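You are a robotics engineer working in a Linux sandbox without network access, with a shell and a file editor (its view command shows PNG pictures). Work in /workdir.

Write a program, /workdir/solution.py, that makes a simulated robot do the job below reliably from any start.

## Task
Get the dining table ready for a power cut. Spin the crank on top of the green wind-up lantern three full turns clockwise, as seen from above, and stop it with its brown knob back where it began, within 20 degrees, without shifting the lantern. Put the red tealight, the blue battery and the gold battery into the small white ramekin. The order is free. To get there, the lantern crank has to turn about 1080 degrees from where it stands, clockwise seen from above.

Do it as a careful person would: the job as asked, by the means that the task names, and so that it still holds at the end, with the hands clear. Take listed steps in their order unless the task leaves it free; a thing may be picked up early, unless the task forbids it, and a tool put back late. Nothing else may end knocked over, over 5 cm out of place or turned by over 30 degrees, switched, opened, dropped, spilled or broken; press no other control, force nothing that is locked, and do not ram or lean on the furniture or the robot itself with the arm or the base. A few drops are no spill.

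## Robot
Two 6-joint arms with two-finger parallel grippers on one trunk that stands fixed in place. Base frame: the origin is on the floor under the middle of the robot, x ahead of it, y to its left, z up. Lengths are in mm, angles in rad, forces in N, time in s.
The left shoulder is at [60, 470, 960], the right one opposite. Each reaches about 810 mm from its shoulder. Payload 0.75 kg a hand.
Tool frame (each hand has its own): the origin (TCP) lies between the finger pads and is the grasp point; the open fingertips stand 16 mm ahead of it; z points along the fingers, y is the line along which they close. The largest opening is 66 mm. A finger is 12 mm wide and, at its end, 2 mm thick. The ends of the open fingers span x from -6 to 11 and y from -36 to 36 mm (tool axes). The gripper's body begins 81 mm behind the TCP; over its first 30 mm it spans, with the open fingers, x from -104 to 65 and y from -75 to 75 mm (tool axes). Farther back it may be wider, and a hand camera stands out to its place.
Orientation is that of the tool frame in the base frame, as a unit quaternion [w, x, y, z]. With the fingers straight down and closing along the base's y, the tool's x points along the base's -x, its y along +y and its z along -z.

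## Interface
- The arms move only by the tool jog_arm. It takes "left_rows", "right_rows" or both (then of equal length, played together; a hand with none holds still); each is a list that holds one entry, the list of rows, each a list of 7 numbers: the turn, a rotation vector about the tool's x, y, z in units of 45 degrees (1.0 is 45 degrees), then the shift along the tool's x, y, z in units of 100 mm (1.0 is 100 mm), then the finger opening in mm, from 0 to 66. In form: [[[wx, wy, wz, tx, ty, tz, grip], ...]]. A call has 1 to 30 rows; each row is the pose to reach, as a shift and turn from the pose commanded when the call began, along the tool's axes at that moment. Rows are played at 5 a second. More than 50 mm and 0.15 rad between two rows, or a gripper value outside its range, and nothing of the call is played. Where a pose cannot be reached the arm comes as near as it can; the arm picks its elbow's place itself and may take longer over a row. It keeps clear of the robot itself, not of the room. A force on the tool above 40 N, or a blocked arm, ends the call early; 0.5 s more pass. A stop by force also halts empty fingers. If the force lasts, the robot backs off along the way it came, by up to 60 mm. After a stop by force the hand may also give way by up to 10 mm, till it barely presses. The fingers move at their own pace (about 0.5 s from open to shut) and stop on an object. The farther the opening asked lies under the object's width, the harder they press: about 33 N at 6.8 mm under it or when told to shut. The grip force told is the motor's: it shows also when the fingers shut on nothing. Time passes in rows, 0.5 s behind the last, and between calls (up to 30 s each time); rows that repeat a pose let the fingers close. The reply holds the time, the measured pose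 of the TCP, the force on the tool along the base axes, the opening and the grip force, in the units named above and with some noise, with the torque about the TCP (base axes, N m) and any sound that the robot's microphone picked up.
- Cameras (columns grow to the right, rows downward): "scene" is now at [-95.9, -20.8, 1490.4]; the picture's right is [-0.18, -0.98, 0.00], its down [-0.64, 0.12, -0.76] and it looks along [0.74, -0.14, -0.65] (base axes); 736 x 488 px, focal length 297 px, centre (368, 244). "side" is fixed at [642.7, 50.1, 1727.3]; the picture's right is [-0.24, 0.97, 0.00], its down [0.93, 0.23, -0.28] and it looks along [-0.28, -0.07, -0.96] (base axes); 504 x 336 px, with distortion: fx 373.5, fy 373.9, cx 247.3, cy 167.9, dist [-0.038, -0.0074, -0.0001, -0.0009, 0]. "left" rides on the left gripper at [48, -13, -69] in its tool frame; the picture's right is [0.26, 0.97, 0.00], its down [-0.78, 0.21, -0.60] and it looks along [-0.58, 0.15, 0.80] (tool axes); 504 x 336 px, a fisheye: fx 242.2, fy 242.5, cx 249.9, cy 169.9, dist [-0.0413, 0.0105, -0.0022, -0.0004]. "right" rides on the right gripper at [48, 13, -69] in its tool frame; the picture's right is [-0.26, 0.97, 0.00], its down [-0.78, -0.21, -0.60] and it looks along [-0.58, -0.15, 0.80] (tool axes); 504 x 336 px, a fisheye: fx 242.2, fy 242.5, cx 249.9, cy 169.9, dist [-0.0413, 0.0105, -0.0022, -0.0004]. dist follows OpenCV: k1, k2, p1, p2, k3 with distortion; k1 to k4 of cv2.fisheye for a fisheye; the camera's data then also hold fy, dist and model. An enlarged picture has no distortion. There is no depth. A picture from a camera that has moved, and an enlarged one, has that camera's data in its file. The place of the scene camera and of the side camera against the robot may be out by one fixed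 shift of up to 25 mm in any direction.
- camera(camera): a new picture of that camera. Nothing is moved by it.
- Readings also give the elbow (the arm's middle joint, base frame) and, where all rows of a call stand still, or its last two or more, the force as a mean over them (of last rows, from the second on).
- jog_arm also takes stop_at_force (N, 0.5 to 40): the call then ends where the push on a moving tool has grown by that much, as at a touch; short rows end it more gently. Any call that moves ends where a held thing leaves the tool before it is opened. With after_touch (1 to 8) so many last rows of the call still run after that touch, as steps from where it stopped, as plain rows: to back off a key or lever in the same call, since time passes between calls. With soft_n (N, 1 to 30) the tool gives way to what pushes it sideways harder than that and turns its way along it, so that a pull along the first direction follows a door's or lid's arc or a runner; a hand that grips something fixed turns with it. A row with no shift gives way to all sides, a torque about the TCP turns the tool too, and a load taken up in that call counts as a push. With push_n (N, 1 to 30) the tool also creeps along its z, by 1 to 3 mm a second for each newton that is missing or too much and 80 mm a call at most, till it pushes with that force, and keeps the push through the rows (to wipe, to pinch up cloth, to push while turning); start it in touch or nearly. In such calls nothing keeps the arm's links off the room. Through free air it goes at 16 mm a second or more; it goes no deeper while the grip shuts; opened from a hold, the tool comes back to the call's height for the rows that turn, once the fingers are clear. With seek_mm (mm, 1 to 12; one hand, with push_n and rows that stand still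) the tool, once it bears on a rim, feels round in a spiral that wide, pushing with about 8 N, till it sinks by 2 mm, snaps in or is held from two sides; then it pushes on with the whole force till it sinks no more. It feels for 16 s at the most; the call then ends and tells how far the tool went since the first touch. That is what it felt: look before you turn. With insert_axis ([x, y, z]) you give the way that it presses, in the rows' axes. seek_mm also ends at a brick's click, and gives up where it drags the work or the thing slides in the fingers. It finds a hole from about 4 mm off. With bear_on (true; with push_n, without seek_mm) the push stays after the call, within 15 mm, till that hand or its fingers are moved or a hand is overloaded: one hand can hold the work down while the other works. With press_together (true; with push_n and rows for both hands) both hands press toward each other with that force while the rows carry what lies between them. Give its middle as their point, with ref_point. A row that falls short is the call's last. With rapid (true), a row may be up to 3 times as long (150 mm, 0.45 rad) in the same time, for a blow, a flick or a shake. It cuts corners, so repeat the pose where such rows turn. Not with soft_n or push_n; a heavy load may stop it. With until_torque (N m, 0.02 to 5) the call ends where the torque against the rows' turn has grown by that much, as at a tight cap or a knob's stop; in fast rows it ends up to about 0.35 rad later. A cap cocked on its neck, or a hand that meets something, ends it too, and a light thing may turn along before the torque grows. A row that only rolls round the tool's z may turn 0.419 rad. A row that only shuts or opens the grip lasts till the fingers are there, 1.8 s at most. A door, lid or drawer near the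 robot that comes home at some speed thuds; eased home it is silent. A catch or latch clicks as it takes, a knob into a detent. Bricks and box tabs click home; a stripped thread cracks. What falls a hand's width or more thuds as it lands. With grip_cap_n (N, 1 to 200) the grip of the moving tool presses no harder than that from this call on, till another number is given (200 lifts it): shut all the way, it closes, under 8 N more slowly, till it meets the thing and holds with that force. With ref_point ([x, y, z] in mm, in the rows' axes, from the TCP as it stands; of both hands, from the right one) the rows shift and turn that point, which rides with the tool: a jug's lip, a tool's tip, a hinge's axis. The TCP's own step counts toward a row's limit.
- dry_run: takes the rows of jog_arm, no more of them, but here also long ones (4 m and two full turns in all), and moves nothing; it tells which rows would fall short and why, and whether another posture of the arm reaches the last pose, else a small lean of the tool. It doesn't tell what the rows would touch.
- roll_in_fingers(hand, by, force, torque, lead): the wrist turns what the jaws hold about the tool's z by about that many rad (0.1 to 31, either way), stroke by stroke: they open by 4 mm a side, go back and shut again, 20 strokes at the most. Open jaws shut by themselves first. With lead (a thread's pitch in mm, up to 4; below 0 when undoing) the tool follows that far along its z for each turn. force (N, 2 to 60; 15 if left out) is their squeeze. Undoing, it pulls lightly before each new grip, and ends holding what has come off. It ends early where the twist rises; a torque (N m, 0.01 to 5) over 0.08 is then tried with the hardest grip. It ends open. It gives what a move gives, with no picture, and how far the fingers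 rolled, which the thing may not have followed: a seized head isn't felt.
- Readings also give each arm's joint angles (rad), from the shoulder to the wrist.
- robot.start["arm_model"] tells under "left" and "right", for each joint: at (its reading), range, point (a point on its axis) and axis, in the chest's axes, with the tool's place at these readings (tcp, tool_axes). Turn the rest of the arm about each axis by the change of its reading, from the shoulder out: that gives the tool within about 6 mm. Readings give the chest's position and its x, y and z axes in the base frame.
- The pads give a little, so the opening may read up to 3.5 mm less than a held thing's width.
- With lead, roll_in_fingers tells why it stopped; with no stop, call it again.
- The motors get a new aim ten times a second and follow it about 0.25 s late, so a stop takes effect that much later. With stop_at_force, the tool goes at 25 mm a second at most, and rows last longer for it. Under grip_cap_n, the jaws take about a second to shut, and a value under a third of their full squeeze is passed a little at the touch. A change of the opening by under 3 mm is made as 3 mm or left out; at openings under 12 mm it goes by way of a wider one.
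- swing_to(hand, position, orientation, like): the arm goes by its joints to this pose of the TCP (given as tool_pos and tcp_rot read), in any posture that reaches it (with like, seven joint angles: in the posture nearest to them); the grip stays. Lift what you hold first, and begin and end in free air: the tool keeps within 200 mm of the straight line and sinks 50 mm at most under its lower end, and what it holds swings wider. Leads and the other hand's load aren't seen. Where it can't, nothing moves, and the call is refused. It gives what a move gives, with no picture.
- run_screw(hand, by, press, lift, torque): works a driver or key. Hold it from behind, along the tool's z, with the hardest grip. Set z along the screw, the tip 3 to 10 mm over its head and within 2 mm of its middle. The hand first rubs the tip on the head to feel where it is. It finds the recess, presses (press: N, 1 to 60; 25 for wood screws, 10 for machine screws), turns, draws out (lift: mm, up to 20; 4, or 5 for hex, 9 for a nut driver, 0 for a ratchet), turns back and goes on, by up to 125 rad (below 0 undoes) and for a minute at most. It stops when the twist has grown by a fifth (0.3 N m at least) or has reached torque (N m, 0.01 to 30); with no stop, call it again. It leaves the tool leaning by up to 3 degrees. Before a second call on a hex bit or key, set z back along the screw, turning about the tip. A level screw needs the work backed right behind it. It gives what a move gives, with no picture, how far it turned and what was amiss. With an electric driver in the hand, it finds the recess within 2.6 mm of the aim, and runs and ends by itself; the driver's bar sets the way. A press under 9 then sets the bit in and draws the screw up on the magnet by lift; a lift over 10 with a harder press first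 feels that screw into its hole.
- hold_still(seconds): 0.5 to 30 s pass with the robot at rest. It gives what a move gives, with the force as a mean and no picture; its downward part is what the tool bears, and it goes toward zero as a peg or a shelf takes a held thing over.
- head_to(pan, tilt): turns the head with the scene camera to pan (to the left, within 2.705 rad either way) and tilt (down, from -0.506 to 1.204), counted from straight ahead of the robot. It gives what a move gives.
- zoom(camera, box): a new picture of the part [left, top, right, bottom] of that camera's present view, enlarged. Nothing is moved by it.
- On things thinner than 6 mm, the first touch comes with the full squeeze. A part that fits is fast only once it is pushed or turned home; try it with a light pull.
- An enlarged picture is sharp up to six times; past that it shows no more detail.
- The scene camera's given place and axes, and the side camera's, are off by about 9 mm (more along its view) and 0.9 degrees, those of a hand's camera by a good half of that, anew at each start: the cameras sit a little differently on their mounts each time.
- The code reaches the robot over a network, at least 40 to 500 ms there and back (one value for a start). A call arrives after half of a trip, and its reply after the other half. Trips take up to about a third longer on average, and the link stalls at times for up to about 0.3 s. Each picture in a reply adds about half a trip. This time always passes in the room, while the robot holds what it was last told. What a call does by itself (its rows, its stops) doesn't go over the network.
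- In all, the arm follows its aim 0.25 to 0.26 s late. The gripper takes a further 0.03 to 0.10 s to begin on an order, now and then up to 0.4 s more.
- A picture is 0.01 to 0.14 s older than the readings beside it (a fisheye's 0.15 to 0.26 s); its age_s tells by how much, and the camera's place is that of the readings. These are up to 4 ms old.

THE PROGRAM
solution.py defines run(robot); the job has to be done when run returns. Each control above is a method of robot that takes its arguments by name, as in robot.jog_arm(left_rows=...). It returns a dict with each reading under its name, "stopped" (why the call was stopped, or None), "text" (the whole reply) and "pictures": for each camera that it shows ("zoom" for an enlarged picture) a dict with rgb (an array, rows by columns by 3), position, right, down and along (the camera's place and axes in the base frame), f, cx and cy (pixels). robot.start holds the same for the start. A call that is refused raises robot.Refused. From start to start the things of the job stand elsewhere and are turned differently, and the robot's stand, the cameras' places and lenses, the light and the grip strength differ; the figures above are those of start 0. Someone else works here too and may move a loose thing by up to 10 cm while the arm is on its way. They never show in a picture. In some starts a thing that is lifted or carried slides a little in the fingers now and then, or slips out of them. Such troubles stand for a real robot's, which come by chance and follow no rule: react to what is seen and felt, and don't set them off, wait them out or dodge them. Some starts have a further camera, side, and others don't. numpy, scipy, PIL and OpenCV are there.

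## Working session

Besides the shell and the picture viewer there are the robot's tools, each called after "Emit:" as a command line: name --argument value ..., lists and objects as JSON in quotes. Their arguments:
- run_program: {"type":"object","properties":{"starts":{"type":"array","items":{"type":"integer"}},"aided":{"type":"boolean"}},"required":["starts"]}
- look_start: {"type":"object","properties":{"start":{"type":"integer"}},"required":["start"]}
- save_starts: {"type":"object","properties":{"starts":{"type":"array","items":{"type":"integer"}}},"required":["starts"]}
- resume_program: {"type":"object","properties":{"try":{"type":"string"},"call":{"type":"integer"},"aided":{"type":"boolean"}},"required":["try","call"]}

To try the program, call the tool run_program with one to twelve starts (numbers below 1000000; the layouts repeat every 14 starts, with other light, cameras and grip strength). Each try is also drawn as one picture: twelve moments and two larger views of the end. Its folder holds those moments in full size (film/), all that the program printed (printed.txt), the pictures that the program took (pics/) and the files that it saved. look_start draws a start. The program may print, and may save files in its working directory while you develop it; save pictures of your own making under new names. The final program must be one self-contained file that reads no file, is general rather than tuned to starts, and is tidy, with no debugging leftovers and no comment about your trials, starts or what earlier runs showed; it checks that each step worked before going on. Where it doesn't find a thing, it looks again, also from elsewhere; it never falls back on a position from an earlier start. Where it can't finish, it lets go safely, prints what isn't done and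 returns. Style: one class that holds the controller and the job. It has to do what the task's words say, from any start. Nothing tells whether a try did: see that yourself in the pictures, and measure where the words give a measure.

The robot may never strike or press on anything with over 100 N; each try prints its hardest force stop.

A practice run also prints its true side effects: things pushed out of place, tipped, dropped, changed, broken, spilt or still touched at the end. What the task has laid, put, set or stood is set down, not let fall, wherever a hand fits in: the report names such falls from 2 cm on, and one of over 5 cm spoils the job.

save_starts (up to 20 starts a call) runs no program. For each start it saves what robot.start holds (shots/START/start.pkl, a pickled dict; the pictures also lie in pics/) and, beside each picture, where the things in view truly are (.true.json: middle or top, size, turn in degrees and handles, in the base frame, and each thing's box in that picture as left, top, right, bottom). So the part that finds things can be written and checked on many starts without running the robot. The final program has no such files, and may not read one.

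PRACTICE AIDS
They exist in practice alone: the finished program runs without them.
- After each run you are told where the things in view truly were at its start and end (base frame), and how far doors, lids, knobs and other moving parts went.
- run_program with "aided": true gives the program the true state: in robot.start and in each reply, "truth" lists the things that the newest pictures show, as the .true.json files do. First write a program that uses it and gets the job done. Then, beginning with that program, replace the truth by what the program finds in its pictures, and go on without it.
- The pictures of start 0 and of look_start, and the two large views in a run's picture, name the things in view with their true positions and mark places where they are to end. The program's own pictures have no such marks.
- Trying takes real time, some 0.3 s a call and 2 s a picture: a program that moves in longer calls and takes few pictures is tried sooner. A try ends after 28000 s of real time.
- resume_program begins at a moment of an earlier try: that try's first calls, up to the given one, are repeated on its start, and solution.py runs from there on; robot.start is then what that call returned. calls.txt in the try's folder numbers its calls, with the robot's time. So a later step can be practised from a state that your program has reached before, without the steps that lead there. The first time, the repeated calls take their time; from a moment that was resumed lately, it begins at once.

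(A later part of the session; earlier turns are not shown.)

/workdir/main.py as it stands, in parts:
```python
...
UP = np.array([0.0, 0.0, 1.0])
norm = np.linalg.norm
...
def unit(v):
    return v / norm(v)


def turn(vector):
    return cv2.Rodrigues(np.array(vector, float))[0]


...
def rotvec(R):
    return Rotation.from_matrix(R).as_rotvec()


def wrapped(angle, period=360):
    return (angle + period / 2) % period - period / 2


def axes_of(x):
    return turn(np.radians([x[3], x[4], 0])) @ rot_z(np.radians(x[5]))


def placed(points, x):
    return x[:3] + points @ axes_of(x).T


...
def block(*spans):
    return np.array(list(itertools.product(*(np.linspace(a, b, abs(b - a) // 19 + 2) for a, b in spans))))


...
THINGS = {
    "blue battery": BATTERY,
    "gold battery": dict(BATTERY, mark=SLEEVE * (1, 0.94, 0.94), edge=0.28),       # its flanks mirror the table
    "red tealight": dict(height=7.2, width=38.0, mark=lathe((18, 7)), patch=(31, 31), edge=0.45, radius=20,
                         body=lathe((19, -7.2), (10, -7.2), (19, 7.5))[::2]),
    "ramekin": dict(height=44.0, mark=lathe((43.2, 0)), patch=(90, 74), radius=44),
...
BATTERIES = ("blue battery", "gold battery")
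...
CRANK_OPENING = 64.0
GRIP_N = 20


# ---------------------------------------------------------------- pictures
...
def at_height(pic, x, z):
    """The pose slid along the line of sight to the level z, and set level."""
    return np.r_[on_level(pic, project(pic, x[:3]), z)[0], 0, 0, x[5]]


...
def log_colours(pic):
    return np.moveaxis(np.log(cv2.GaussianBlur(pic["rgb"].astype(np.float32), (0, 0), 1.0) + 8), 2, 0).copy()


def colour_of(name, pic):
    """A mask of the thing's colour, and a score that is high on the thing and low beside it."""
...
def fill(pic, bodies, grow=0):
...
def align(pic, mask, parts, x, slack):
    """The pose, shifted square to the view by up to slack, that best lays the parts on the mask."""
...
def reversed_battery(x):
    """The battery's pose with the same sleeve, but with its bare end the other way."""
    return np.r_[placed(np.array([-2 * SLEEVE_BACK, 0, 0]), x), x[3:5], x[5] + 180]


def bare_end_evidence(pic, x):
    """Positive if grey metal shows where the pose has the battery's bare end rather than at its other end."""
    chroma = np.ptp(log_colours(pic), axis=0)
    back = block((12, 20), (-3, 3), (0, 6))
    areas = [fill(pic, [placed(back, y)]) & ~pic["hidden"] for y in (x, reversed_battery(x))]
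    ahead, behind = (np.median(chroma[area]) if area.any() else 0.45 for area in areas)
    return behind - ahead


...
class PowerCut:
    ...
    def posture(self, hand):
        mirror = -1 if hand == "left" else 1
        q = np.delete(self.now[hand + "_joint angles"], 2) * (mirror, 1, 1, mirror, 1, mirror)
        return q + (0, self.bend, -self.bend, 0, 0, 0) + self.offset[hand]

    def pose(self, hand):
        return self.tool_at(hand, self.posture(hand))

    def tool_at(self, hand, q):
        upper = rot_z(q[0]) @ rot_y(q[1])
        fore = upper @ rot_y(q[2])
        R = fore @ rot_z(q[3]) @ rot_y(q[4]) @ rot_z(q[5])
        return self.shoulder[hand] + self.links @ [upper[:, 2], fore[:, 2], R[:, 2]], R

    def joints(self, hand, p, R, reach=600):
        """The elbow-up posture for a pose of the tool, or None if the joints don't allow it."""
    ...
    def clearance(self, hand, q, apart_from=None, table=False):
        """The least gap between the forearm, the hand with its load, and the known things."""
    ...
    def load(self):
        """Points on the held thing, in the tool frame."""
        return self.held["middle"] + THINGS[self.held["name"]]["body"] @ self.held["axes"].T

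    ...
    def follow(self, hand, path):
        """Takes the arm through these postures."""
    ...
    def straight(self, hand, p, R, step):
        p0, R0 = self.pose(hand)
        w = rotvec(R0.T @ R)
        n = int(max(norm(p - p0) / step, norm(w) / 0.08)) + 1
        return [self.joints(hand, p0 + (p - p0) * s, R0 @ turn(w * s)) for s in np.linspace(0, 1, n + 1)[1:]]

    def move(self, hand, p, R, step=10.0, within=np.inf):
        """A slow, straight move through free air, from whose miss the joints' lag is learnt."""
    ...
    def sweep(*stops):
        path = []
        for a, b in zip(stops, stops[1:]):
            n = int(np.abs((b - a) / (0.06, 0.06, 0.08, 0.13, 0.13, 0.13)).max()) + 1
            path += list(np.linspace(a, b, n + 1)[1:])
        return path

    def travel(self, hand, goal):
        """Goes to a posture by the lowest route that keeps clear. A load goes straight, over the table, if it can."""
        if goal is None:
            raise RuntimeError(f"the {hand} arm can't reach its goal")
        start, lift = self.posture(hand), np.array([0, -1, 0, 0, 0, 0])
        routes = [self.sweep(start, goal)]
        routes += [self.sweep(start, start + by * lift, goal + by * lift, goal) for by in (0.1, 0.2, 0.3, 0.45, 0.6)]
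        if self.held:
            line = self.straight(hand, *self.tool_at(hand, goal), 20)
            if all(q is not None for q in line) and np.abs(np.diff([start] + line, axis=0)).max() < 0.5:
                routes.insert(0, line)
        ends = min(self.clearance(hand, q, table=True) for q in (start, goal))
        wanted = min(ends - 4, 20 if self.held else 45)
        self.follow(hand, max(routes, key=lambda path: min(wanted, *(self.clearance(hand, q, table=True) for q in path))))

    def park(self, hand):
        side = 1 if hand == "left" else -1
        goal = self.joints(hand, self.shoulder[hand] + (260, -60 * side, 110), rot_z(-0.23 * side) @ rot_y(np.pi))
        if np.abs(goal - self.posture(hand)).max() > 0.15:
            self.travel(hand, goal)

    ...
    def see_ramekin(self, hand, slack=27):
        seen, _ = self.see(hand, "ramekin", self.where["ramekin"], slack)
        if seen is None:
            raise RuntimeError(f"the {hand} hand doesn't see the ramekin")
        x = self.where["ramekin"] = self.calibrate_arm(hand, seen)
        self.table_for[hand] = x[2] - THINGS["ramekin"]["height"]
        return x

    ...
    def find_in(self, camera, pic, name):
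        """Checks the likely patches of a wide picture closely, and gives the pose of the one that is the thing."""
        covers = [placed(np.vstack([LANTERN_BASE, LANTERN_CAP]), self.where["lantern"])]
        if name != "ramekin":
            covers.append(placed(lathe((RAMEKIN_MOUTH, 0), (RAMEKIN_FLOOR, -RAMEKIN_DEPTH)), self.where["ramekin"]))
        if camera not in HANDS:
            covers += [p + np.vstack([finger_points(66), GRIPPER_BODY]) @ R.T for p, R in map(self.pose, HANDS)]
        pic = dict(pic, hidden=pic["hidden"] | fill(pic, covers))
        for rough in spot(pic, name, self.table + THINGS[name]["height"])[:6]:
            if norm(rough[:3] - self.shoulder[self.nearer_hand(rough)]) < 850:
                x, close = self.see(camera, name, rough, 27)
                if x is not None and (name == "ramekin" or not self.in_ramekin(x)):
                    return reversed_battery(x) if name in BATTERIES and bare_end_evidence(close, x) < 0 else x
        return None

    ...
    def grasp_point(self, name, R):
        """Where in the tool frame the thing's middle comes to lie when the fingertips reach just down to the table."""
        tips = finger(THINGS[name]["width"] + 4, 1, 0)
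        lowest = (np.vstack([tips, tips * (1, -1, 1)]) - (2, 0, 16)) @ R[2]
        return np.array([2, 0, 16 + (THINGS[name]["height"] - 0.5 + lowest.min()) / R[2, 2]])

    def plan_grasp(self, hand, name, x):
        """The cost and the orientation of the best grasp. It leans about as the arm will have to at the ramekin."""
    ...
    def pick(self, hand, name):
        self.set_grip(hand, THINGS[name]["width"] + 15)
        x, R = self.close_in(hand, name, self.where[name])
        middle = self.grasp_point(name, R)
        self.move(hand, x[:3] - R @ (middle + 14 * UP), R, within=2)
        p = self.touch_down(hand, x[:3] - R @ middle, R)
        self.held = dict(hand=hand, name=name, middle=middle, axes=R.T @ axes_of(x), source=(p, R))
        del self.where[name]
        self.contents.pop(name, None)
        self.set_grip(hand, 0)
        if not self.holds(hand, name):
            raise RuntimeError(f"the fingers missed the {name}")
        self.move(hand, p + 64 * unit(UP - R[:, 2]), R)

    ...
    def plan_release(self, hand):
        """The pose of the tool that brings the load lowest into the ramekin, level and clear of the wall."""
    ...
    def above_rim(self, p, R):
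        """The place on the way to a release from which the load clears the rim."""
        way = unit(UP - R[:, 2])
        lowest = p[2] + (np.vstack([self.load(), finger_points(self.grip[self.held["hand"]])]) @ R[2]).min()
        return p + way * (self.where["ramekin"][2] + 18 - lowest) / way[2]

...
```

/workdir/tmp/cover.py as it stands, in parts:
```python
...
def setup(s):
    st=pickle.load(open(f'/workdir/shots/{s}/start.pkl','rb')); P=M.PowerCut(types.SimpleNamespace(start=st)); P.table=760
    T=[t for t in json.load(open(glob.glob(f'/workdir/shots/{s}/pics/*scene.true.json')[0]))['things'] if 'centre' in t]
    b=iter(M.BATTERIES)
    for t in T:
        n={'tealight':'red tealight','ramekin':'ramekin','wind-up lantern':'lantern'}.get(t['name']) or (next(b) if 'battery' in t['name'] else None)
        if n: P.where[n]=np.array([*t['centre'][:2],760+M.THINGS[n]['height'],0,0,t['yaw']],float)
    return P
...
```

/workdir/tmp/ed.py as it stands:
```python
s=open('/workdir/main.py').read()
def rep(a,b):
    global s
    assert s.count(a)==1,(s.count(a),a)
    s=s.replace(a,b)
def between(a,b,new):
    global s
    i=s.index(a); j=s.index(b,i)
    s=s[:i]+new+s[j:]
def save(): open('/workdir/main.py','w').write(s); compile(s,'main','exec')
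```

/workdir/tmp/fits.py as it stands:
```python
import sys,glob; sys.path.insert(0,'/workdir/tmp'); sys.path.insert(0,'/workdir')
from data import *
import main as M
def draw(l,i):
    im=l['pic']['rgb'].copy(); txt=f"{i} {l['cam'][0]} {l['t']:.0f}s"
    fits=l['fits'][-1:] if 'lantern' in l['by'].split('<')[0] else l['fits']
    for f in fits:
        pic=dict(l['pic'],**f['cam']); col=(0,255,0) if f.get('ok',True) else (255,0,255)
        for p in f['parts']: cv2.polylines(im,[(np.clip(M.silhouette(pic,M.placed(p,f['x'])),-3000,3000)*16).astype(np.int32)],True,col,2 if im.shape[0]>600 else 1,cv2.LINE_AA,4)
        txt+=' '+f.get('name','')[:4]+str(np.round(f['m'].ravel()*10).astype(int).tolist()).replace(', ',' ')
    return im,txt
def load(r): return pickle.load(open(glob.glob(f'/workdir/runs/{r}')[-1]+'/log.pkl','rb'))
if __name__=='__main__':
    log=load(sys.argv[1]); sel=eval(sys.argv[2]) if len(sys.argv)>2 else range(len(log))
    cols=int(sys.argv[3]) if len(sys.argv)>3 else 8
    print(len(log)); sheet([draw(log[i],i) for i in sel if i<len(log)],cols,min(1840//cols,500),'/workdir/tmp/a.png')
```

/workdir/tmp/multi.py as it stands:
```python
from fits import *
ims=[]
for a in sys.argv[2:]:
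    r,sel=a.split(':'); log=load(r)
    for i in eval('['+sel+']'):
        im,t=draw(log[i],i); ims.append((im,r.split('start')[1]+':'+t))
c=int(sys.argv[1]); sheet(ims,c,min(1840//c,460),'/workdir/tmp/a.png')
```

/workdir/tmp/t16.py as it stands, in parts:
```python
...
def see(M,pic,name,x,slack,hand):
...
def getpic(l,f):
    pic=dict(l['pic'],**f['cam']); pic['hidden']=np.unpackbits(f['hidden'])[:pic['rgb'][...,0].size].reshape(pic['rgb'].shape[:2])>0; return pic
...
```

View /workdir/tmp/a.png

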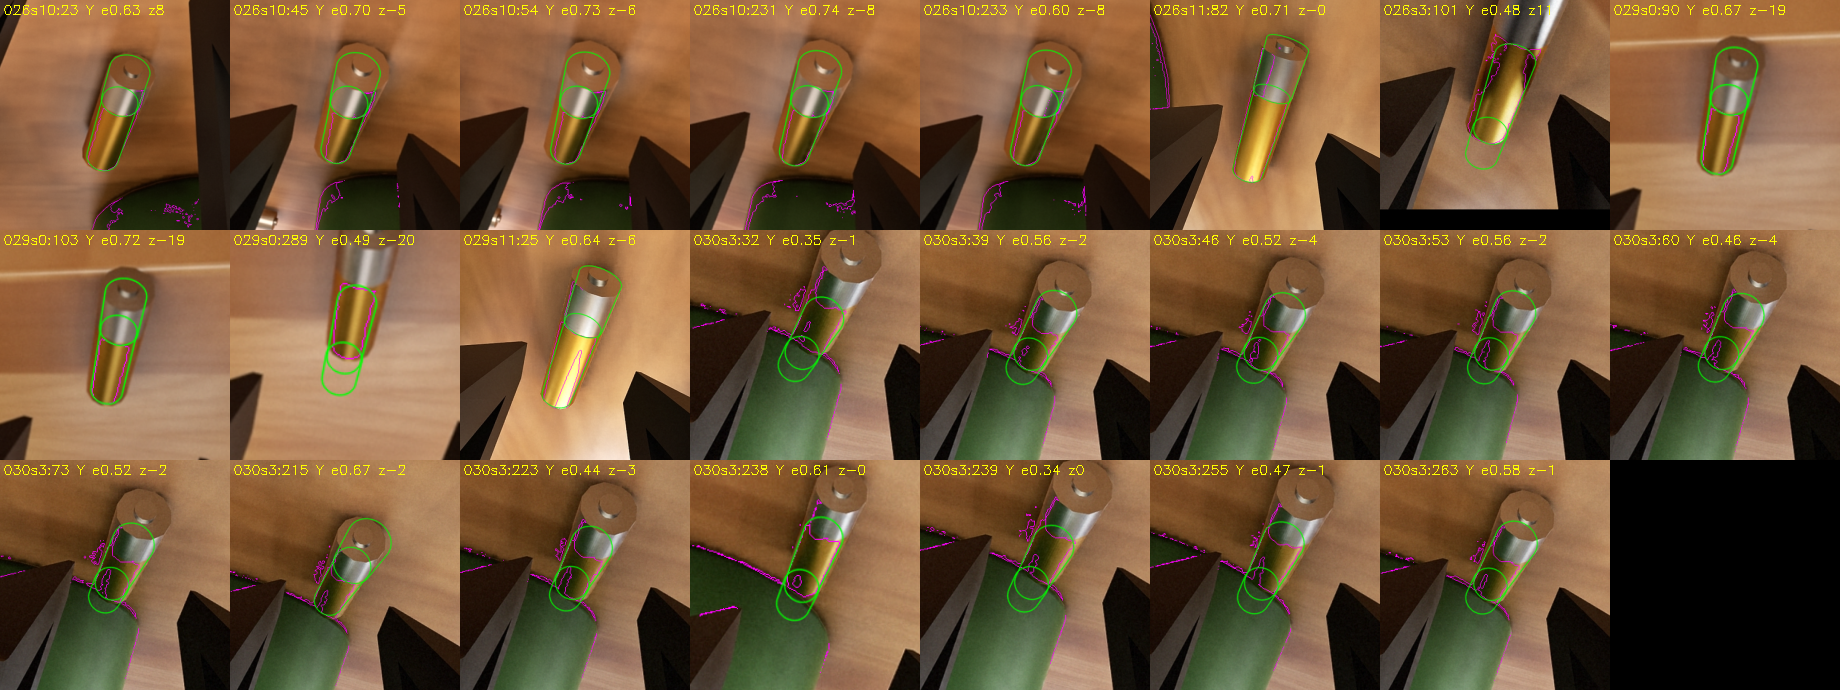

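```bash
cd /workdir/tmp && cat > t18.py <<'EOF'
from t16 import *
def job2(r):
    log=pickle.load(open(r+'/log.pkl','rb')); out=[]
    for i,l in enumerate(log):
        fs=[f for f in l['fits'] if f.get('name') in M.BATTERIES]
        if not fs or 'check_load' in l['by'] or 'inspect' in l['by'] or (r.endswith('030_start3') and 82<i<207): continue
        f=fs[-1] if fs[-1]['ok'] else fs[0]; name=f['name']; pic=getpic(l,f); hand=l['cam']!='scene'
        ok,(y,m,n)=see(M,pic,name,f['x0'],12,hand)
        if not ok: continue
        g=M.at_height(pic,M.align(pic,M.colour_of(name,pic)[0],[M.THINGS[name]['mark']],f['x0'],12),f['x0'][2])
        t=l['truth']; 
        chroma=np.ptp(M.log_colours(pic),axis=0); ev={}
        for tag,x in (('g',g),('y',y)):
          if abs(M.wrapped(x[5]-g[5]))>90: x=M.reversed_battery(x)
          for span,zs,pc in (((12,20),(0,6),50),((8,24),(0,6),25),((4,24),(3,7),15),((8,24),(5,7),25),((4,24),(5,7),30),((8,24),(5,7),10)):
            back=M.block(span,(-3,3),zs)
            a=[M.fill(pic,[M.placed(back,z)])&~pic['hidden'] for z in (x,M.reversed_battery(x))]
            v=[np.percentile(chroma[k],pc) if k.any() else .45 for k in a]; ev[tag,span,zs,pc]=v[1]-v[0]
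        out.append(dict(id=r.split('/')[-1]+f':{i}',name=name,cam=l['cam'],g=g,ev=ev,t=t))
    return out
if __name__=='__main__':
    with Pool(2) as p: R=sum(p.map(job2,sorted(r for r in glob.glob('/workdir/runs/0*') if r.split('/')[-1][:3] in sys.argv[1].split(',')),1),[])
    pickle.dump(R,open('t18.pkl','wb')); print(len(R)); print(R[-1]['t'],R[-1]['g'],R[-1]['name'],R[-1]['ev'])
EOF
python3 t18.py 026,029,030 | cut -c1-2500
```

```text
621
[{'name': 'lantern crank', 'centre': [551.0, -71.0, 944.0], 'handles': [[544.0, -78.0, 955.0]], 'moves': 'turns', 'axis': [0.0, 0.0, -1.0], 'pivot': [573.0, -49.0, 910.0], 'now': 0.0, 'shut_open': [0.0, 360.0]}, {'name': 'tealight', 'centre': [525.0, 94.0, 767.0], 'size': [38.0, 38.0, 15.0], 'yaw': -131.0, 'tilt': 0, 'foot_top_z': [760.0, 775.0]}, {'name': 'ramekin', 'top': [403.0, -48.0, 764.0], 'size': [52.0, 52.0], 'yaw': -135.0}, {'name': 'rechargeable battery', 'centre': [585.0, -186.0, 767.0], 'size': [50.0, 15.0, 15.0], 'yaw': -132.0, 'tilt': 23, 'foot_top_z': [757.0, 776.0]}, {'name': 'rechargeable battery', 'centre': [405.0, -58.0, 771.0], 'size': [50.0, 15.0, 15.0], 'yaw': -160.0, 'tilt': 23, 'foot_top_z': [761.0, 780.0]}, {'name': 'tealight', 'centre': [665.0, -170.0, 767.0], 'size': [38.0, 38.0, 15.0], 'yaw': -135.0, 'tilt': 0, 'foot_top_z': [760.0, 775.0]}, {'name': 'wind-up lantern', 'centre': [573.0, -49.0, 835.0], 'size': [123.0, 123.0, 150.0], 'yaw': -135.0, 'tilt': 0, 'foot_top_z': [760.0, 910.0]}, {'name': 'ramekin', 'centre': [403.0, -48.0, 783.0], 'size': [86.0, 84.0, 45.0], 'yaw': -135.0, 'tilt': 0, 'foot_top_z': [760.0, 805.0]}, {'name': 'wallet flap', 'centre': [967.0, -54.0, 780.0], 'handles': [[930.0, -97.0, 780.0]], 'moves': 'turns', 'axis': [-0.75, 0.66, 0.0], 'pivot': [1004.0, -11.0, 773.0], 'now': -0.0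, 'shut_open': [0.0, 175.0]}, {'name': 'wallet', 'centre': [967.0, -54.0, 766.0], 'size': [115.0, 95.0, 12.0], 'yaw': -131.0, 'tilt': 0, 'foot_top_z': [760.0, 772.0]}, {'name': 'school note', 'centre': [931.0, -443.0, 760.0], 'corners': [[918.0, -568.0, 760.0], [1054.0, -421.0, 760.0], [945.0, -319.0, 760.0], [808.0, -465.0, 760.0]], 'top_z': 760.0, 'own_corners': [[945.0, -319.0, 760.0], [808.0, -465.0, 760.0], [918.0, -568.0, 760.0], [1054.0, -421.0, 760.0]], 'lies_open': 1.0}, {'name': 'lunch bag', 'centre': [945.0, -458.0, 868.0], 'size': [215.0, 145.0, 215.0], 'yaw': -133.0, 'tilt': 0, 'foot_top_z': [760.0, 975.0]}] [ 579.6 -181.6  762.8    0.     0.  -138.6] blue battery {('g', (12, 20), (0, 6), 50): np.float32(0.28709745), ('g', (8, 24), (0, 6), 25): np.float32(0.2592522), ('g', (4, 24), (3, 7), 15): np.float32(0.2612554), ('g', (8, 24), (5, 7), 25): np.float32(0.26072907), ('g', (4, 24), (5, 7), 30): np.float32(0.24545613), ('g', (8, 24), (5, 7), 10): np.float32(0.29269153), ('y', (12, 20), (0, 6), 50): np.float32(0.297235), ('y', (8, 24), (0, 6), 25): np.float32(0.28350508), ('y', (4, 24), (3, 7), 15): np.float32(0.28202
```

```bash
cd /workdir/tmp && cat > t19.py <<'EOF'
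from t16 import *
R=pickle.load(open('t18.pkl','rb')); S=[]
for o in R:
    c=[t for t in (o['t'] or []) if 'battery' in t['name'] and np.linalg.norm(np.array(t['centre'][:2])-o['g'][:2])<40]
    if not c: continue
    t=min(c,key=lambda t:np.linalg.norm(np.array(t['centre'][:2])-o['g'][:2])); d=M.wrapped(t['yaw']-o['g'][5])
    if 30<abs(d)<150: continue
    o['s']=1 if abs(d)<90 else -1; S.append(o)
print(len(S))
for k in S[0]['ev']:
    out=[]
    for grp in (lambda o:o['cam']=='scene',lambda o:o['cam']!='scene'):
        v=np.array([o['s']*o['ev'][k] for o in S if grp(o)]); out.append((len(v),int((v<0).sum()),np.round(np.percentile(v,[0,2,10,50]),2).tolist()))
    print(k,*out)
k=('g',(4,24),(3,7),15); print([o['id'] for o in S if o['s']*o['ev'][k]<.05])
EOF
python3 t19.py
```

```text
620
('g', (12, 20), (0, 6), 50) (348, 5, [-0.11, 0.37, 0.42, 0.52]) (272, 14, [-1.0, -0.2, 0.16, 0.45])
('g', (8, 24), (0, 6), 25) (348, 5, [-0.13, 0.07, 0.42, 0.54]) (272, 0, [0.13, 0.24, 0.27, 0.45])
('g', (4, 24), (3, 7), 15) (348, 9, [-0.12, -0.0, 0.28, 0.55]) (272, 1, [-0.37, 0.25, 0.28, 0.47])
('g', (8, 24), (5, 7), 25) (348, 5, [-0.14, 0.13, 0.41, 0.55]) (272, 8, [-0.59, -0.04, 0.25, 0.45])
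('g', (4, 24), (5, 7), 30) (348, 5, [-0.05, 0.34, 0.42, 0.52]) (272, 19, [-0.79, -0.54, 0.15, 0.44])
('g', (8, 24), (5, 7), 10) (348, 13, [-0.06, -0.03, 0.12, 0.56]) (272, 0, [0.11, 0.26, 0.29, 0.46])
('y', (12, 20), (0, 6), 50) (348, 6, [-0.12, 0.37, 0.39, 0.53]) (272, 4, [-0.85, 0.23, 0.26, 0.49])
('y', (8, 24), (0, 6), 25) (348, 6, [-0.13, 0.12, 0.42, 0.55]) (272, 0, [0.09, 0.25, 0.28, 0.47])
('y', (4, 24), (3, 7), 15) (348, 6, [-0.12, 0.03, 0.32, 0.58]) (272, 2, [-0.2, 0.26, 0.29, 0.48])
('y', (8, 24), (5, 7), 25) (348, 6, [-0.14, 0.22, 0.4, 0.57]) (272, 4, [-0.58, 0.25, 0.29, 0.47])
('y', (4, 24), (5, 7), 30) (348, 5, [-0.03, 0.36, 0.42, 0.54]) (272, 4, [-0.82, 0.22, 0.27, 0.46])
('y', (8, 24), (5, 7), 10) (348, 14, [-0.13, -0.02, 0.13, 0.61]) (272, 3, [-0.27, 0.25, 0.3, 0.48])
['026_start10:17', '026_start10:30', '026_start10:41', '026_start10:50', '026_start10:59', '026_start10:69', '026_start10:184', '026_start10:196', '026_start10:208', '026_start10:220', '026_start10:236', '026_start12:3', '026_start12:10', '026_start12:17', '026_start12:24', '026_start12:31', '026_start8:22', '029_start10:12', '029_start10:21', '029_start10:39', '029_start10:50', '029_start12:3', '029_start12:16', '029_start12:21']
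```

```bash
cd /workdir/tmp && cat > edit8.py <<'EOF'
from ed import *
rep("back = block((12, 20), (-3, 3), (0, 6))","back = block((8, 24), (-3, 3), (0, 6))")
rep("ahead, behind = (np.median(chroma[area]) if area.any() else 0.45 for area in areas)","ahead, behind = (np.percentile(chroma[area], 25) if area.any() else 0.4 for area in areas)")
rep('''                x, close = self.see(camera, name, rough, 27)
''','''                x, _ = self.see(camera, name, rough, 27)
''')
rep("return reversed_battery(x) if name in BATTERIES and bare_end_evidence(close, x) < 0 else x","return x")
save()
EOF
python3 edit8.py; python3 t16.py 026,029,030 2>&1 | grep -v 'old [12] ' ; cat cover.py; echo ------; cat cover2.py
```

```text
('blue battery', 'close_in') 73 old 68 new 68 lost []
    new 1 32 [0.86, 0.88, 0.96, 1.0, 1.0] [1.0, 1.0, 1.0, 1.0, 1.0] [-5.38, -3.12, -1.47, 1.64, 3.69]
    new 2 36 [0.96, 1.0, 1.0, 1.0, 1.0] [0.4, 0.72, 0.77, 0.82, 0.82] [-9.44, -6.73, -1.35, 0.39, 3.04]
('blue battery', 'inspect') 55 old 41 new 42 lost []
    new 1 30 [0.6, 0.67, 0.88, 1.0, 1.0] [1.0, 1.0, 1.0, 1.0, 1.0] [-13.58, -4.62, 1.95, 5.2, 15.62]
    new 2 12 [0.54, 0.68, 1.0, 1.0, 1.0] [0.76, 0.79, 0.81, 0.82, 0.82] [-0.79, 0.14, 2.65, 4.44, 11.69]
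('blue battery', 'search') 8 old 0 new 0 lost []
('blue battery', 'survey') 156 old 150 new 151 lost []
    new 1 79 [0.48, 0.81, 0.85, 0.87, 0.88] [1.0, 1.0, 1.0, 1.0, 1.0] [-0.0, -0.0, 0.0, 0.0, 0.01]
    new 2 72 [0.47, 0.94, 1.0, 1.0, 1.0] [0.71, 0.72, 0.75, 0.81, 0.83] [-0.0, -0.0, -0.0, 0.0, 0.0]
('gold battery', 'close_in') 215 old 189 new 204 lost []
    new 1 18 [0.79, 0.86, 0.97, 1.0, 1.0] [0.66, 1.0, 1.0, 1.0, 1.0] [-5.62, -2.82, 0.33, 3.89, 5.66]
    new 2 186 [0.34, 0.72, 0.98, 1.0, 1.0] [0.54, 0.61, 0.68, 0.77, 0.83] [-19.01, -11.06, -4.68, 1.19, 18.01]
('gold battery', 'inspect') 58 old 39 new 39 lost []
    new 1 30 [0.43, 0.77, 0.87, 1.0, 1.0] [1.0, 1.0, 1.0, 1.0, 1.0] [-2.99, 0.74, 4.2, 6.7, 7.04]
    new 2 9 [0.41, 0.57, 1.0, 1.0, 1.0] [0.77, 0.77, 0.79, 0.82, 0.82] [-9.46, -2.42, 1.67, 3.5, 5.06]
    new 1 1 [0.91, 0.91, 0.91, 0.91, 0.91] [1.0, 1.0, 1.0, 1.0, 1.0] [10.06, 10.06, 10.06, 10.06, 10.06]
('gold battery', 'survey') 264 old 197 new 197 lost []
    new 1 64 [0.36, 0.4, 0.56, 0.88, 0.89] [1.0, 1.0, 1.0, 1.0, 1.0] [-0.0, -0.0, 0.0, 0.0, 0.0]
    new 2 133 [0.36, 0.69, 0.85, 1.0, 1.0] [0.73, 0.74, 0.78, 0.82, 0.83] [-0.0, -0.0, 0.0, 0.0, 0.01]
from fits import *
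import json,types,time
from multiprocessing import Pool
cv2.setNumThreads(1)
def setup(s):
    st=pickle.load(open(f'/workdir/shots/{s}/start.pkl','rb')); P=M.PowerCut(types.SimpleNamespace(start=st)); P.table=760
    T=[t for t in json.load(open(glob.glob(f'/workdir/shots/{s}/pics/*scene.true.json')[0]))['things'] if 'centre' in t]
    b=iter(M.BATTERIES)
    for t in T:
        n={'tealight':'red tealight','ramekin':'ramekin','wind-up lantern':'lantern'}.get(t['name']) or (next(b) if 'battery' in t['name'] else None)
        if n: P.where[n]=np.array([*t['centre'][:2],760+M.THINGS[n]['height'],0,0,t['yaw']],float)
    return P
def job(s):
    P=setup(s); rng=np.random.default_rng(s); W=dict(P.where); out=[]
    for name in [n for n in M.LOOSE if n in W]:
        for k in range(int(sys.argv[1])):
            while True:
                a=rng.uniform(0,7); x=W[name]+np.r_[(k>0)*rng.uniform(60,100)*np.array([np.cos(a),np.sin(a)]),0,0,0,(k>0)*rng.uniform(-30,30)]
                if k==0 or all(np.linalg.norm(x[:2]-w[:2])>M.THINGS[n]['radius']+M.THINGS[name]['radius']+15 for n,w in W.items() if n!=name): break
            P.where=dict(W,**{name:x}); P.held=None; P.contents={}; P.grip={h:M.THINGS[name]['width']+15 for h in M.HANDS}
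            c,R,h=min(((*P.plan_grasp(h,name,x),h) for h in M.HANDS),key=lambda o:o[0]); rel=None
            if R is not None:
                P.held=dict(hand=h,name=name,middle=P.grasp_point(name,R),axes=R.T@M.axes_of(x)); P.grip[h]=0; del P.where[name]
                if name=='red tealight': P.contents={n:np.array([0,y,-32.8,0,0,0]) for n,y in zip(M.BATTERIES,(-8,8))}
                try:
                    p,Q=P.plan_release(h); m=p+Q@P.held['middle']-W['ramekin'][:3]; A=Q@P.held['axes']
                    rel=(*m+(0,0,32.8-14.5*(name=='red tealight')),np.degrees(np.arccos(-Q[2,2])),np.degrees(abs(np.arcsin(A[2,0])) if name in M.BATTERIES else np.arccos(min(1,A[2,2]))),np.linalg.norm(p-200*Q[:,2]-P.shoulder[h]))
                except RuntimeError: pass
            out.append((s,name[:3],k,x[[0,1,5]],h[0],c,None if R is None else np.degrees(np.arccos(-R[2,2])),rel))
    return out
if __name__=='__main__':
    t=time.time()
    with Pool(2) as p: O=sum(p.map(job,range(14)),[])
    print(len(O),time.time()-t); pickle.dump(O,open('cover.pkl','wb'))
    for o in O:
        if o[7] is None or o[7][2]>10 or o[7][4]>15: print(*o[:5],'%.0f'%o[5],o[6] and '%.0f'%o[6],o[7] and np.array(o[7]))
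    A=np.array([o[7] for o in O if o[7]]); print(np.percentile(A[:,2:],[50,90,100],axis=0))
------
from cover import *
def job(s):
    P=setup(s); W=dict(P.where); P.contents={}; o=[]
    names=[n for n in P.fill_order() if n in W]
    for name in names:
        x=W[name]; P.held=None; P.grip={h:M.THINGS[name]['width']+15 for h in M.HANDS}
        c,R,h=min(((*P.plan_grasp(h,name,x),h) for h in M.HANDS),key=lambda o:o[0])
        P.held=dict(hand=h,name=name,middle=P.grasp_point(name,R),axes=R.T@M.axes_of(x)); P.grip[h]=0; del P.where[name]
        p,Q=P.plan_release(h); m=p+Q@P.held['middle']-W['ramekin'][:3]; A=Q@P.held['axes']; yaw=np.degrees(np.arctan2(A[1,0],A[0,0]))
        P.contents[name]=np.r_[m[:2],-32.8,0,0,yaw]
        o.append('%s (%3d %3d) h%2d y%3d lean%2d slope%2d d%d|'%(h[0],*np.round(m[:2]),m[2]+32.8-14.5*(name=='red tealight'),yaw%180,np.degrees(np.arccos(-Q[2,2])),np.degrees(abs(np.arcsin(A[2,0])) if name in M.BATTERIES else np.arccos(min(1,A[2,2]))),np.linalg.norm(p-200*Q[:,2]-P.shoulder[h])))
    return s,o
if __name__=='__main__':
    with Pool(2) as p:
        for s,o in p.map(job,range(14)): print('%2d'%s,*o)
```

```bash
cd /workdir/tmp && cat > carry.py <<'EOF'
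from cover import *
def job(s):
    P=setup(s); rng=np.random.default_rng(s); W=dict(P.where); out=[]
    for name in [n for n in M.LOOSE if n in W]:
        for k in range(int(sys.argv[1])):
            while True:
                a=rng.uniform(0,7); x=W[name]+np.r_[(k>0)*rng.uniform(60,100)*np.array([np.cos(a),np.sin(a)]),0,0,0,(k>0)*rng.uniform(-30,30)]
                if k==0 or all(np.linalg.norm(x[:2]-w[:2])>M.THINGS[n]['radius']+M.THINGS[name]['radius']+15 for n,w in W.items() if n!=name): break
            P.where=dict(W,**{name:x}); P.held=None; P.contents={}; P.grip={h:M.THINGS[name]['width']+15 for h in M.HANDS}
            c,R,h=min(((*P.plan_grasp(h,name,x),h) for h in M.HANDS),key=lambda o:o[0])
            if R is None: out.append((s,name[:3],k,x[[0,1,5]],'nograsp')); continue
            mid=P.grasp_point(name,R); p=x[:3]-R@mid
            P.held=dict(hand=h,name=name,middle=mid,axes=R.T@M.axes_of(x),source=(p,R)); P.grip[h]=0; del P.where[name]
            if name=='red tealight': P.contents={n:np.array([0,y,-32.8,0,0,0]) for n,y in zip(M.BATTERIES,(-8,8))}
            lift=getattr(M,'LIFT',64)
            q0=P.joints(h,p+lift*M.unit(M.UP-R[:,2]),R); P.posture=lambda hand:q0
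            try: pr,Q=P.plan_release(h)
            except RuntimeError: out.append((s,name[:3],k,x[[0,1,5]],'norelease')); continue
            goal=P.joints(h,P.above_rim(pr,Q),Q); got=[]; P.follow=lambda hand,path:got.extend(path)
            P.travel(h,goal); zs=np.array([(lambda p,R:p+R@mid)(*P.tool_at(h,q)) for q in got])
            line=P.straight(h,*P.tool_at(h,goal),20); why='ik' if any(q is None for q in line) else 'jump' if np.abs(np.diff([q0]+line,axis=0)).max()>=.5 else 'ok %.0f'%min(P.clearance(h,q,table=True) for q in line)
            out.append((s,name[:3],k,x[[0,1,5]],h[0],zs[:,2].max()-767,zs[:,2].mean()-767,min(P.clearance(h,q,table=True) for q in got),len(got),why,np.degrees(np.linalg.norm(M.rotvec(R.T@Q)))))
            del P.posture
    return out
if __name__=='__main__':
    with Pool(2) as p: O=sum(p.map(job,range(14)),[])
    print(len(O))
    for o in O:
        if len(o)<6: print(*o)
        elif o[5]>80 or o[7]<8: print(*o[:5],'max %.0f mean %.0f gap %.0f n%d %s turn %.0f'%o[5:])
    A=np.array([o[5:9] for o in O if len(o)>5]); print(np.percentile(A,[0,10,50,90,100],axis=0))
EOF
time python3 carry.py 4
```

```text
168
0 blu 0 [ 531. -230.  134.] r max 173 mean 141 gap 17 n14 ok 5 turn 8
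0 blu 1 [ 622.9 -219.3  158.8] r max 249 mean 187 gap 17 n21 ok -17 turn 95
0 blu 3 [ 620.5 -206.   104.2] r max 249 mean 187 gap 17 n18 ok -14 turn 26
1 blu 0 [ 534. -118.  -74.] r max 126 mean 111 gap 17 n9 ok 4 turn 45
1 blu 1 [ 601.4 -153.9  -71. ] r max 126 mean 114 gap 17 n11 ok 4 turn 21
1 red 0 [648. 117. 156.] l max 264 mean 196 gap 17 n19 ok 5 turn 33
1 red 1 [696.4  69.7 174.1] nograsp
1 red 2 [662.5 178.6 177.3] l max 128 mean 117 gap 14 n12 ok -0 turn 33
1 red 3 [740.   93.1 154.3] nograsp
2 blu 0 [ 617. -240.  154.] r max 124 mean 114 gap 17 n12 ok 8 turn 13
2 blu 1 [ 684.2 -189.6  167.7] r max 265 mean 199 gap 17 n20 ok -8 turn 17
2 blu 2 [ 632.7 -179.8  140.5] r max 127 mean 116 gap 17 n11 ok -2 turn 10
2 gol 3 [ 560.   175.2 -147.2] l max 126 mean 112 gap 17 n10 ok 13 turn 20
2 red 0 [650. 275. 149.] l max 125 mean 116 gap 17 n14 ok -2 turn 30
2 red 1 [575.5 236.7 170.7] l max 125 mean 114 gap 17 n13 ok 5 turn 30
2 red 3 [721.  238.3 160.6] l max 267 mean 203 gap 17 n21 ok 10 turn 63
3 blu 0 [ 482. -207.   14.] r max 117 mean 106 gap 17 n11 ok -22 turn 37
3 blu 1 [ 444.1 -258.3   10. ] r max 117 mean 105 gap 17 n12 ok -2 turn 41
3 blu 2 [ 417.1 -221.    28.1] r max 117 mean 105 gap 17 n12 ok 8 turn 23
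3 blu 3 [ 534.9 -153.    15. ] r max 122 mean 108 gap 16 n10 ok 5 turn 33
3 gol 1 [498.4  89.5 150.9] l max 126 mean 112 gap 17 n10 ok 1 turn 43
3 gol 2 [495.   97.4 130.8] l max 125 mean 111 gap 17 n10 ok 13 turn 43
3 gol 3 [516.3  57.6 140.3] l max 130 mean 114 gap 17 n10 ok 2 turn 21
3 red 0 [533. 188. -39.] l max 126 mean 113 gap 17 n12 ok 5 turn 30
3 red 2 [599.4 204.  -31.2] l max 124 mean 115 gap 17 n13 ok -6 turn 30
4 red 0 [552. 134.  58.] l max 123 mean 108 gap 17 n8 ok 1 turn 20
4 red 2 [577.3 198.1  85.8] l max 125 mean 112 gap 17 n10 ok 11 turn 11
4 red 3 [627.  127.   72.4] l max 127 mean 114 gap 14 n10 ok 6 turn 24
5 blu 1 [ 514.1 -142.5  -89. ] r max 125 mean 111 gap 17 n11 ok 11 turn 24
5 blu 3 [ 605.2 -142.8  -97.9] r max 253 mean 197 gap 17 n21 ok -4 turn 12
5 gol 0 [502. 195. -94.] l max 120 mean 108 gap 14 n11 ok 4 turn 17
5 gol 1 [572.5 167.4 -94.4] l max 244 mean 185 gap 17 n19 ok -17 turn 36
5 gol 3 [ 596.9  193.6 -122.9] l max 246 mean 187 gap 17 n20 ok -14 turn 14
5 red 0 [489. 113. 176.] l max 121 mean 106 gap 17 n8 ok 6 turn 12
5 red 2 [585.8 122.9 151.1] l max 249 mean 188 gap 17 n18 ok -14 turn 33
6 blu 0 [ 552. -160.  153.] r max 237 mean 185 gap 17 n22 ok -37 turn 83
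6 blu 2 [ 552.6 -233.2  163.8] r max 175 mean 146 gap 17 n16 ok -36 turn 67
6 blu 3 [ 651.  -153.8  172.6] r max 261 mean 194 gap 17 n20 ok -23 turn 52
6 gol 2 [ 599.   175.7 -135.6] l max 127 mean 116 gap 17 n12 ok 9 turn 26
6 red 0 [597. 109. 118.] l max 128 mean 115 gap 14 n11 ok -3 turn 22
6 red 1 [659.  143.7 141.7] l max 263 mean 196 gap 17 n19 ok 6 turn 52
6 red 2 [681.9 150.9 137.7] l max 266 mean 201 gap 17 n20 ok 8 turn 54
6 red 3 [659.4 107.7 102.3] l max 267 mean 198 gap 17 n19 ok 4 turn 54
7 blu 2 [ 557.8 -125.6  119.8] r max 124 mean 111 gap 17 n10 ok -1 turn 40
7 gol 2 [463.5 168.5 -47. ] l max 119 mean 106 gap 17 n10 ok 5 turn 27
7 red 0 [ 581.  153. -126.] l max 247 mean 185 gap 17 n19 ok -11 turn 31
7 red 1 [ 539.   203.9 -107. ] l max 120 mean 109 gap 16 n11 ok -36 turn 20
7 red 2 [ 493.3  199.3 -120.6] l max 119 mean 107 gap 17 n10 ok -23 turn 20
7 red 3 [ 619.2  220.5 -141.6] l max 248 mean 193 gap 17 n20 ok -16 turn 30
8 blu 0 [ 622. -249. -149.] r max 246 mean 191 gap 17 n22 ok -21 turn 59
8 blu 1 [ 690.5 -314.5 -155.5] r max 256 mean 200 gap 17 n25 ok -8 turn 39
8 blu 2 [ 547.3 -243.3 -172.6] r max 174 mean 147 gap 17 n17 ok -36 turn 43
8 blu 3 [ 553.9 -263.6 -163.6] r max 173 mean 147 gap 17 n17 ok -34 turn 34
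8 red 0 [ 525.   94. -131.] l max 126 mean 111 gap 17 n9 ok -14 turn 30
8 red 1 [ 616.8  128.9 -117.8] l max 127 mean 115 gap 13 n11 ok 1 turn 40
8 red 2 [ 577.   132.6 -138.5] l max 125 mean 113 gap 17 n11 ok -9 turn 20
8 red 3 [ 514.6  178.6 -155.6] l max 126 mean 113 gap 17 n12 ok 8 turn 21
9 blu 1 [ 573.1 -132.   199.9] r max 129 mean 114 gap 17 n10 ok 10 turn 18
9 blu 2 [607.5 -90.9 146.6] r max 129 mean 118 gap 17 n14 ok 9 turn 72
9 gol 1 [ 442.2  245.6 -169.2] l max 119 mean 108 gap 17 n14 ok 5 turn 61
9 gol 2 [ 583.   158.1 -143.5] l max 123 mean 111 gap 17 n11 ok -8 turn 14
9 red 0 [595. 235.  70.] l max 123 mean 111 gap 13 n11 ok -32 turn 21
9 red 1 [657.3 311.3  48. ] l max 125 mean 115 gap 17 n14 ok -20 turn 32
9 red 2 [594.1 310.1  77.4] l max 121 mean 111 gap 17 n13 ok -30 turn 30
9 red 3 [638.6 189.3  95.9] l max 254 mean 190 gap 17 n18 ok -7 turn 32
10 blu 0 [ 552. -204.   35.] r max 176 mean 146 gap 17 n15 ok 7 turn 47
10 blu 1 [ 562.4 -297.1   30.5] r max 118 mean 109 gap 17 n14 ok -21 turn 42
10 blu 2 [ 495.2 -274.    54.6] r max 116 mean 105 gap 17 n12 ok 12 turn 21
10 blu 3 [ 620.8 -226.1   63.2] r max 248 mean 180 gap 17 n18 ok -3 turn 24
11 blu 0 [ 540. -172.  108.] r max 122 mean 110 gap 17 n11 ok 9 turn 14
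11 blu 1 [ 604.6 -158.9  133.7] r max 126 mean 113 gap 17 n12 ok -1 turn 24
11 blu 2 [ 597.4 -141.2  134.9] r max 126 mean 114 gap 17 n13 ok 3 turn 27
11 gol 0 [ 554.   87. -161.] l max 126 mean 112 gap 17 n9 ok 12 turn 8
11 gol 2 [ 597.6  176.8 -163.4] l max 125 mean 115 gap 17 n12 ok -11 turn 78
11 gol 3 [ 646.2  103.  -163. ] l max 267 mean 199 gap 17 n20 ok -4 turn 15
11 red 0 [537. 152.  61.] l max 125 mean 111 gap 17 n10 ok -0 turn 21
11 red 1 [613.2 187.3  84.7] l max 125 mean 114 gap 17 n12 ok -9 turn 20
11 red 2 [627.6 169.3  42.4] l max 127 mean 116 gap 17 n12 ok -3 turn 22
11 red 3 [585.3 188.8  48.6] l max 125 mean 114 gap 17 n12 ok -6 turn 21
12 blu 0 [ 619. -195.   44.] r max 247 mean 180 gap 17 n18 ok -6 turn 20
12 blu 1 [ 617.8 -259.6   67.8] r max 244 mean 181 gap 17 n19 ok -20 turn 25
12 blu 2 [ 676.8 -211.4   46.5] r max 260 mean 193 gap 17 n20 ok -6 turn 56
12 blu 3 [ 540.3 -197.7   69.7] r max 177 mean 144 gap 17 n14 ok -0 turn 41
13 blu 1 [ 557.8 -157.   -53.2] r max 123 mean 113 gap 17 n13 ok 6 turn 37
13 blu 3 [ 632.5 -177.   -61.2] r max 257 mean 194 gap 17 n20 ok -10 turn 9
13 red 0 [679. 204. -90.] l max 128 mean 118 gap 13 n13 ok -1 turn 33
13 red 1 [ 711.5  138.8 -115.6] l max 274 mean 202 gap 17 n18 ok 12 turn 45
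13 red 3 [ 711.   131.6 -112.5] l max 275 mean 203 gap 17 n18 ok 12 turn 45
[[ 62.6  62.4  13.    5. ]
 [ 63.8  62.8  15.9   7. ]
 [116.9 105.4  17.   12. ]
 [248.7 189.1  17.   19. ]
 [274.8 202.9  17.   25. ]]
real	3m2.257s
user	5m18.420s
sys	0m0.299s
```

```bash
cd /workdir/tmp && cat > edit9.py <<'EOF'
from ed import *
between("    def travel(self, hand, goal):","    def park(self, hand):",'''    def low_way(self, hand, goal, radius):
        """A way for a load: low till it nears the goal, and straight but for a bend round the lantern at that radius."""
        (p0, R0), (p1, R1) = self.pose(hand), self.tool_at(hand, goal)
        w, path = rotvec(R0.T @ R1), []
        for s in np.linspace(0, 1, int(max(norm(p1 - p0) / 18, norm(w) / 0.08)) + 2):
            p = p0 + (p1 - p0) * s
            out = (p - self.where["lantern"][:3]) * (1, 1, 0)
            p += unit(out) * np.clip(radius - norm(out), 0, 400 * min(s, 1 - s))
            p[2] = max(min(p[2], p0[2]), p1[2] - 0.6 * max(norm((p - p1)[:2]) - 85, 0))
            path.append(self.joints(hand, p, R0 @ turn(w * s)))
        return path

    def travel(self, hand, goal):
        """Goes to a posture by the lowest route that keeps clear."""
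        if goal is None:
            raise RuntimeError(f"the {hand} arm can't reach its goal")

        def gap(path):
            return min(self.clearance(hand, q, table=True) for q in path)

        start, lift = self.posture(hand), np.array([0, -1, 0, 0, 0, 0])
        ways = [self.low_way(hand, goal, radius) for radius in (0, 135, 155, 175, 195) if self.held]
        routes = [way for way in ways if all(q is not None for q in way) and np.abs(np.diff(way, axis=0)).max() < 0.5]
        routes += [self.sweep(start, goal)]
        routes += [self.sweep(start, start + by * lift, goal + by * lift, goal) for by in (0.1, 0.2, 0.3, 0.45, 0.6)]
        wanted = min(gap([start, goal]) - 4, 20 if self.held else 45)
        self.follow(hand, next((path for path in routes if gap(path) >= wanted), None) or max(routes, key=gap))

''')
rep("GRIP_N = 20\n","GRIP_N = 20\nLIFT = 36.0\n")
rep("self.move(hand, p + 64 * unit(UP - R[:, 2]), R)","self.move(hand, p + LIFT * unit(UP - R[:, 2]), R)")
rep('''            if seen is None:
                raise RuntimeError(f"the {name} isn't where it was")
''','''            if seen is None and near and self.tries > 2:
                return x, R
            if seen is None:
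                raise RuntimeError(f"the {name} isn't where it was")
''')
save()
EOF
python3 edit9.py; time python3 carry.py 3
```

```text
126
1 red 2 [704.   53.7 181. ] nograsp
13 red 1 [744.7 129.7 -87.7] nograsp
13 red 2 [ 722.2  114.1 -118.2] nograsp
[[62.  42.2 13.2  6. ]
 [62.  45.7 15.1  9. ]
 [63.9 50.1 17.  14. ]
 [66.5 59.5 17.  20. ]
 [69.9 66.3 17.  25. ]]
real	2m25.595s
user	4m26.661s
sys	0m0.407s
```

```bash
cd /workdir/tmp && python3 multi.py 4 030_start3:92,98,99,101,104,105,110,95
```

```text
(no output)
```

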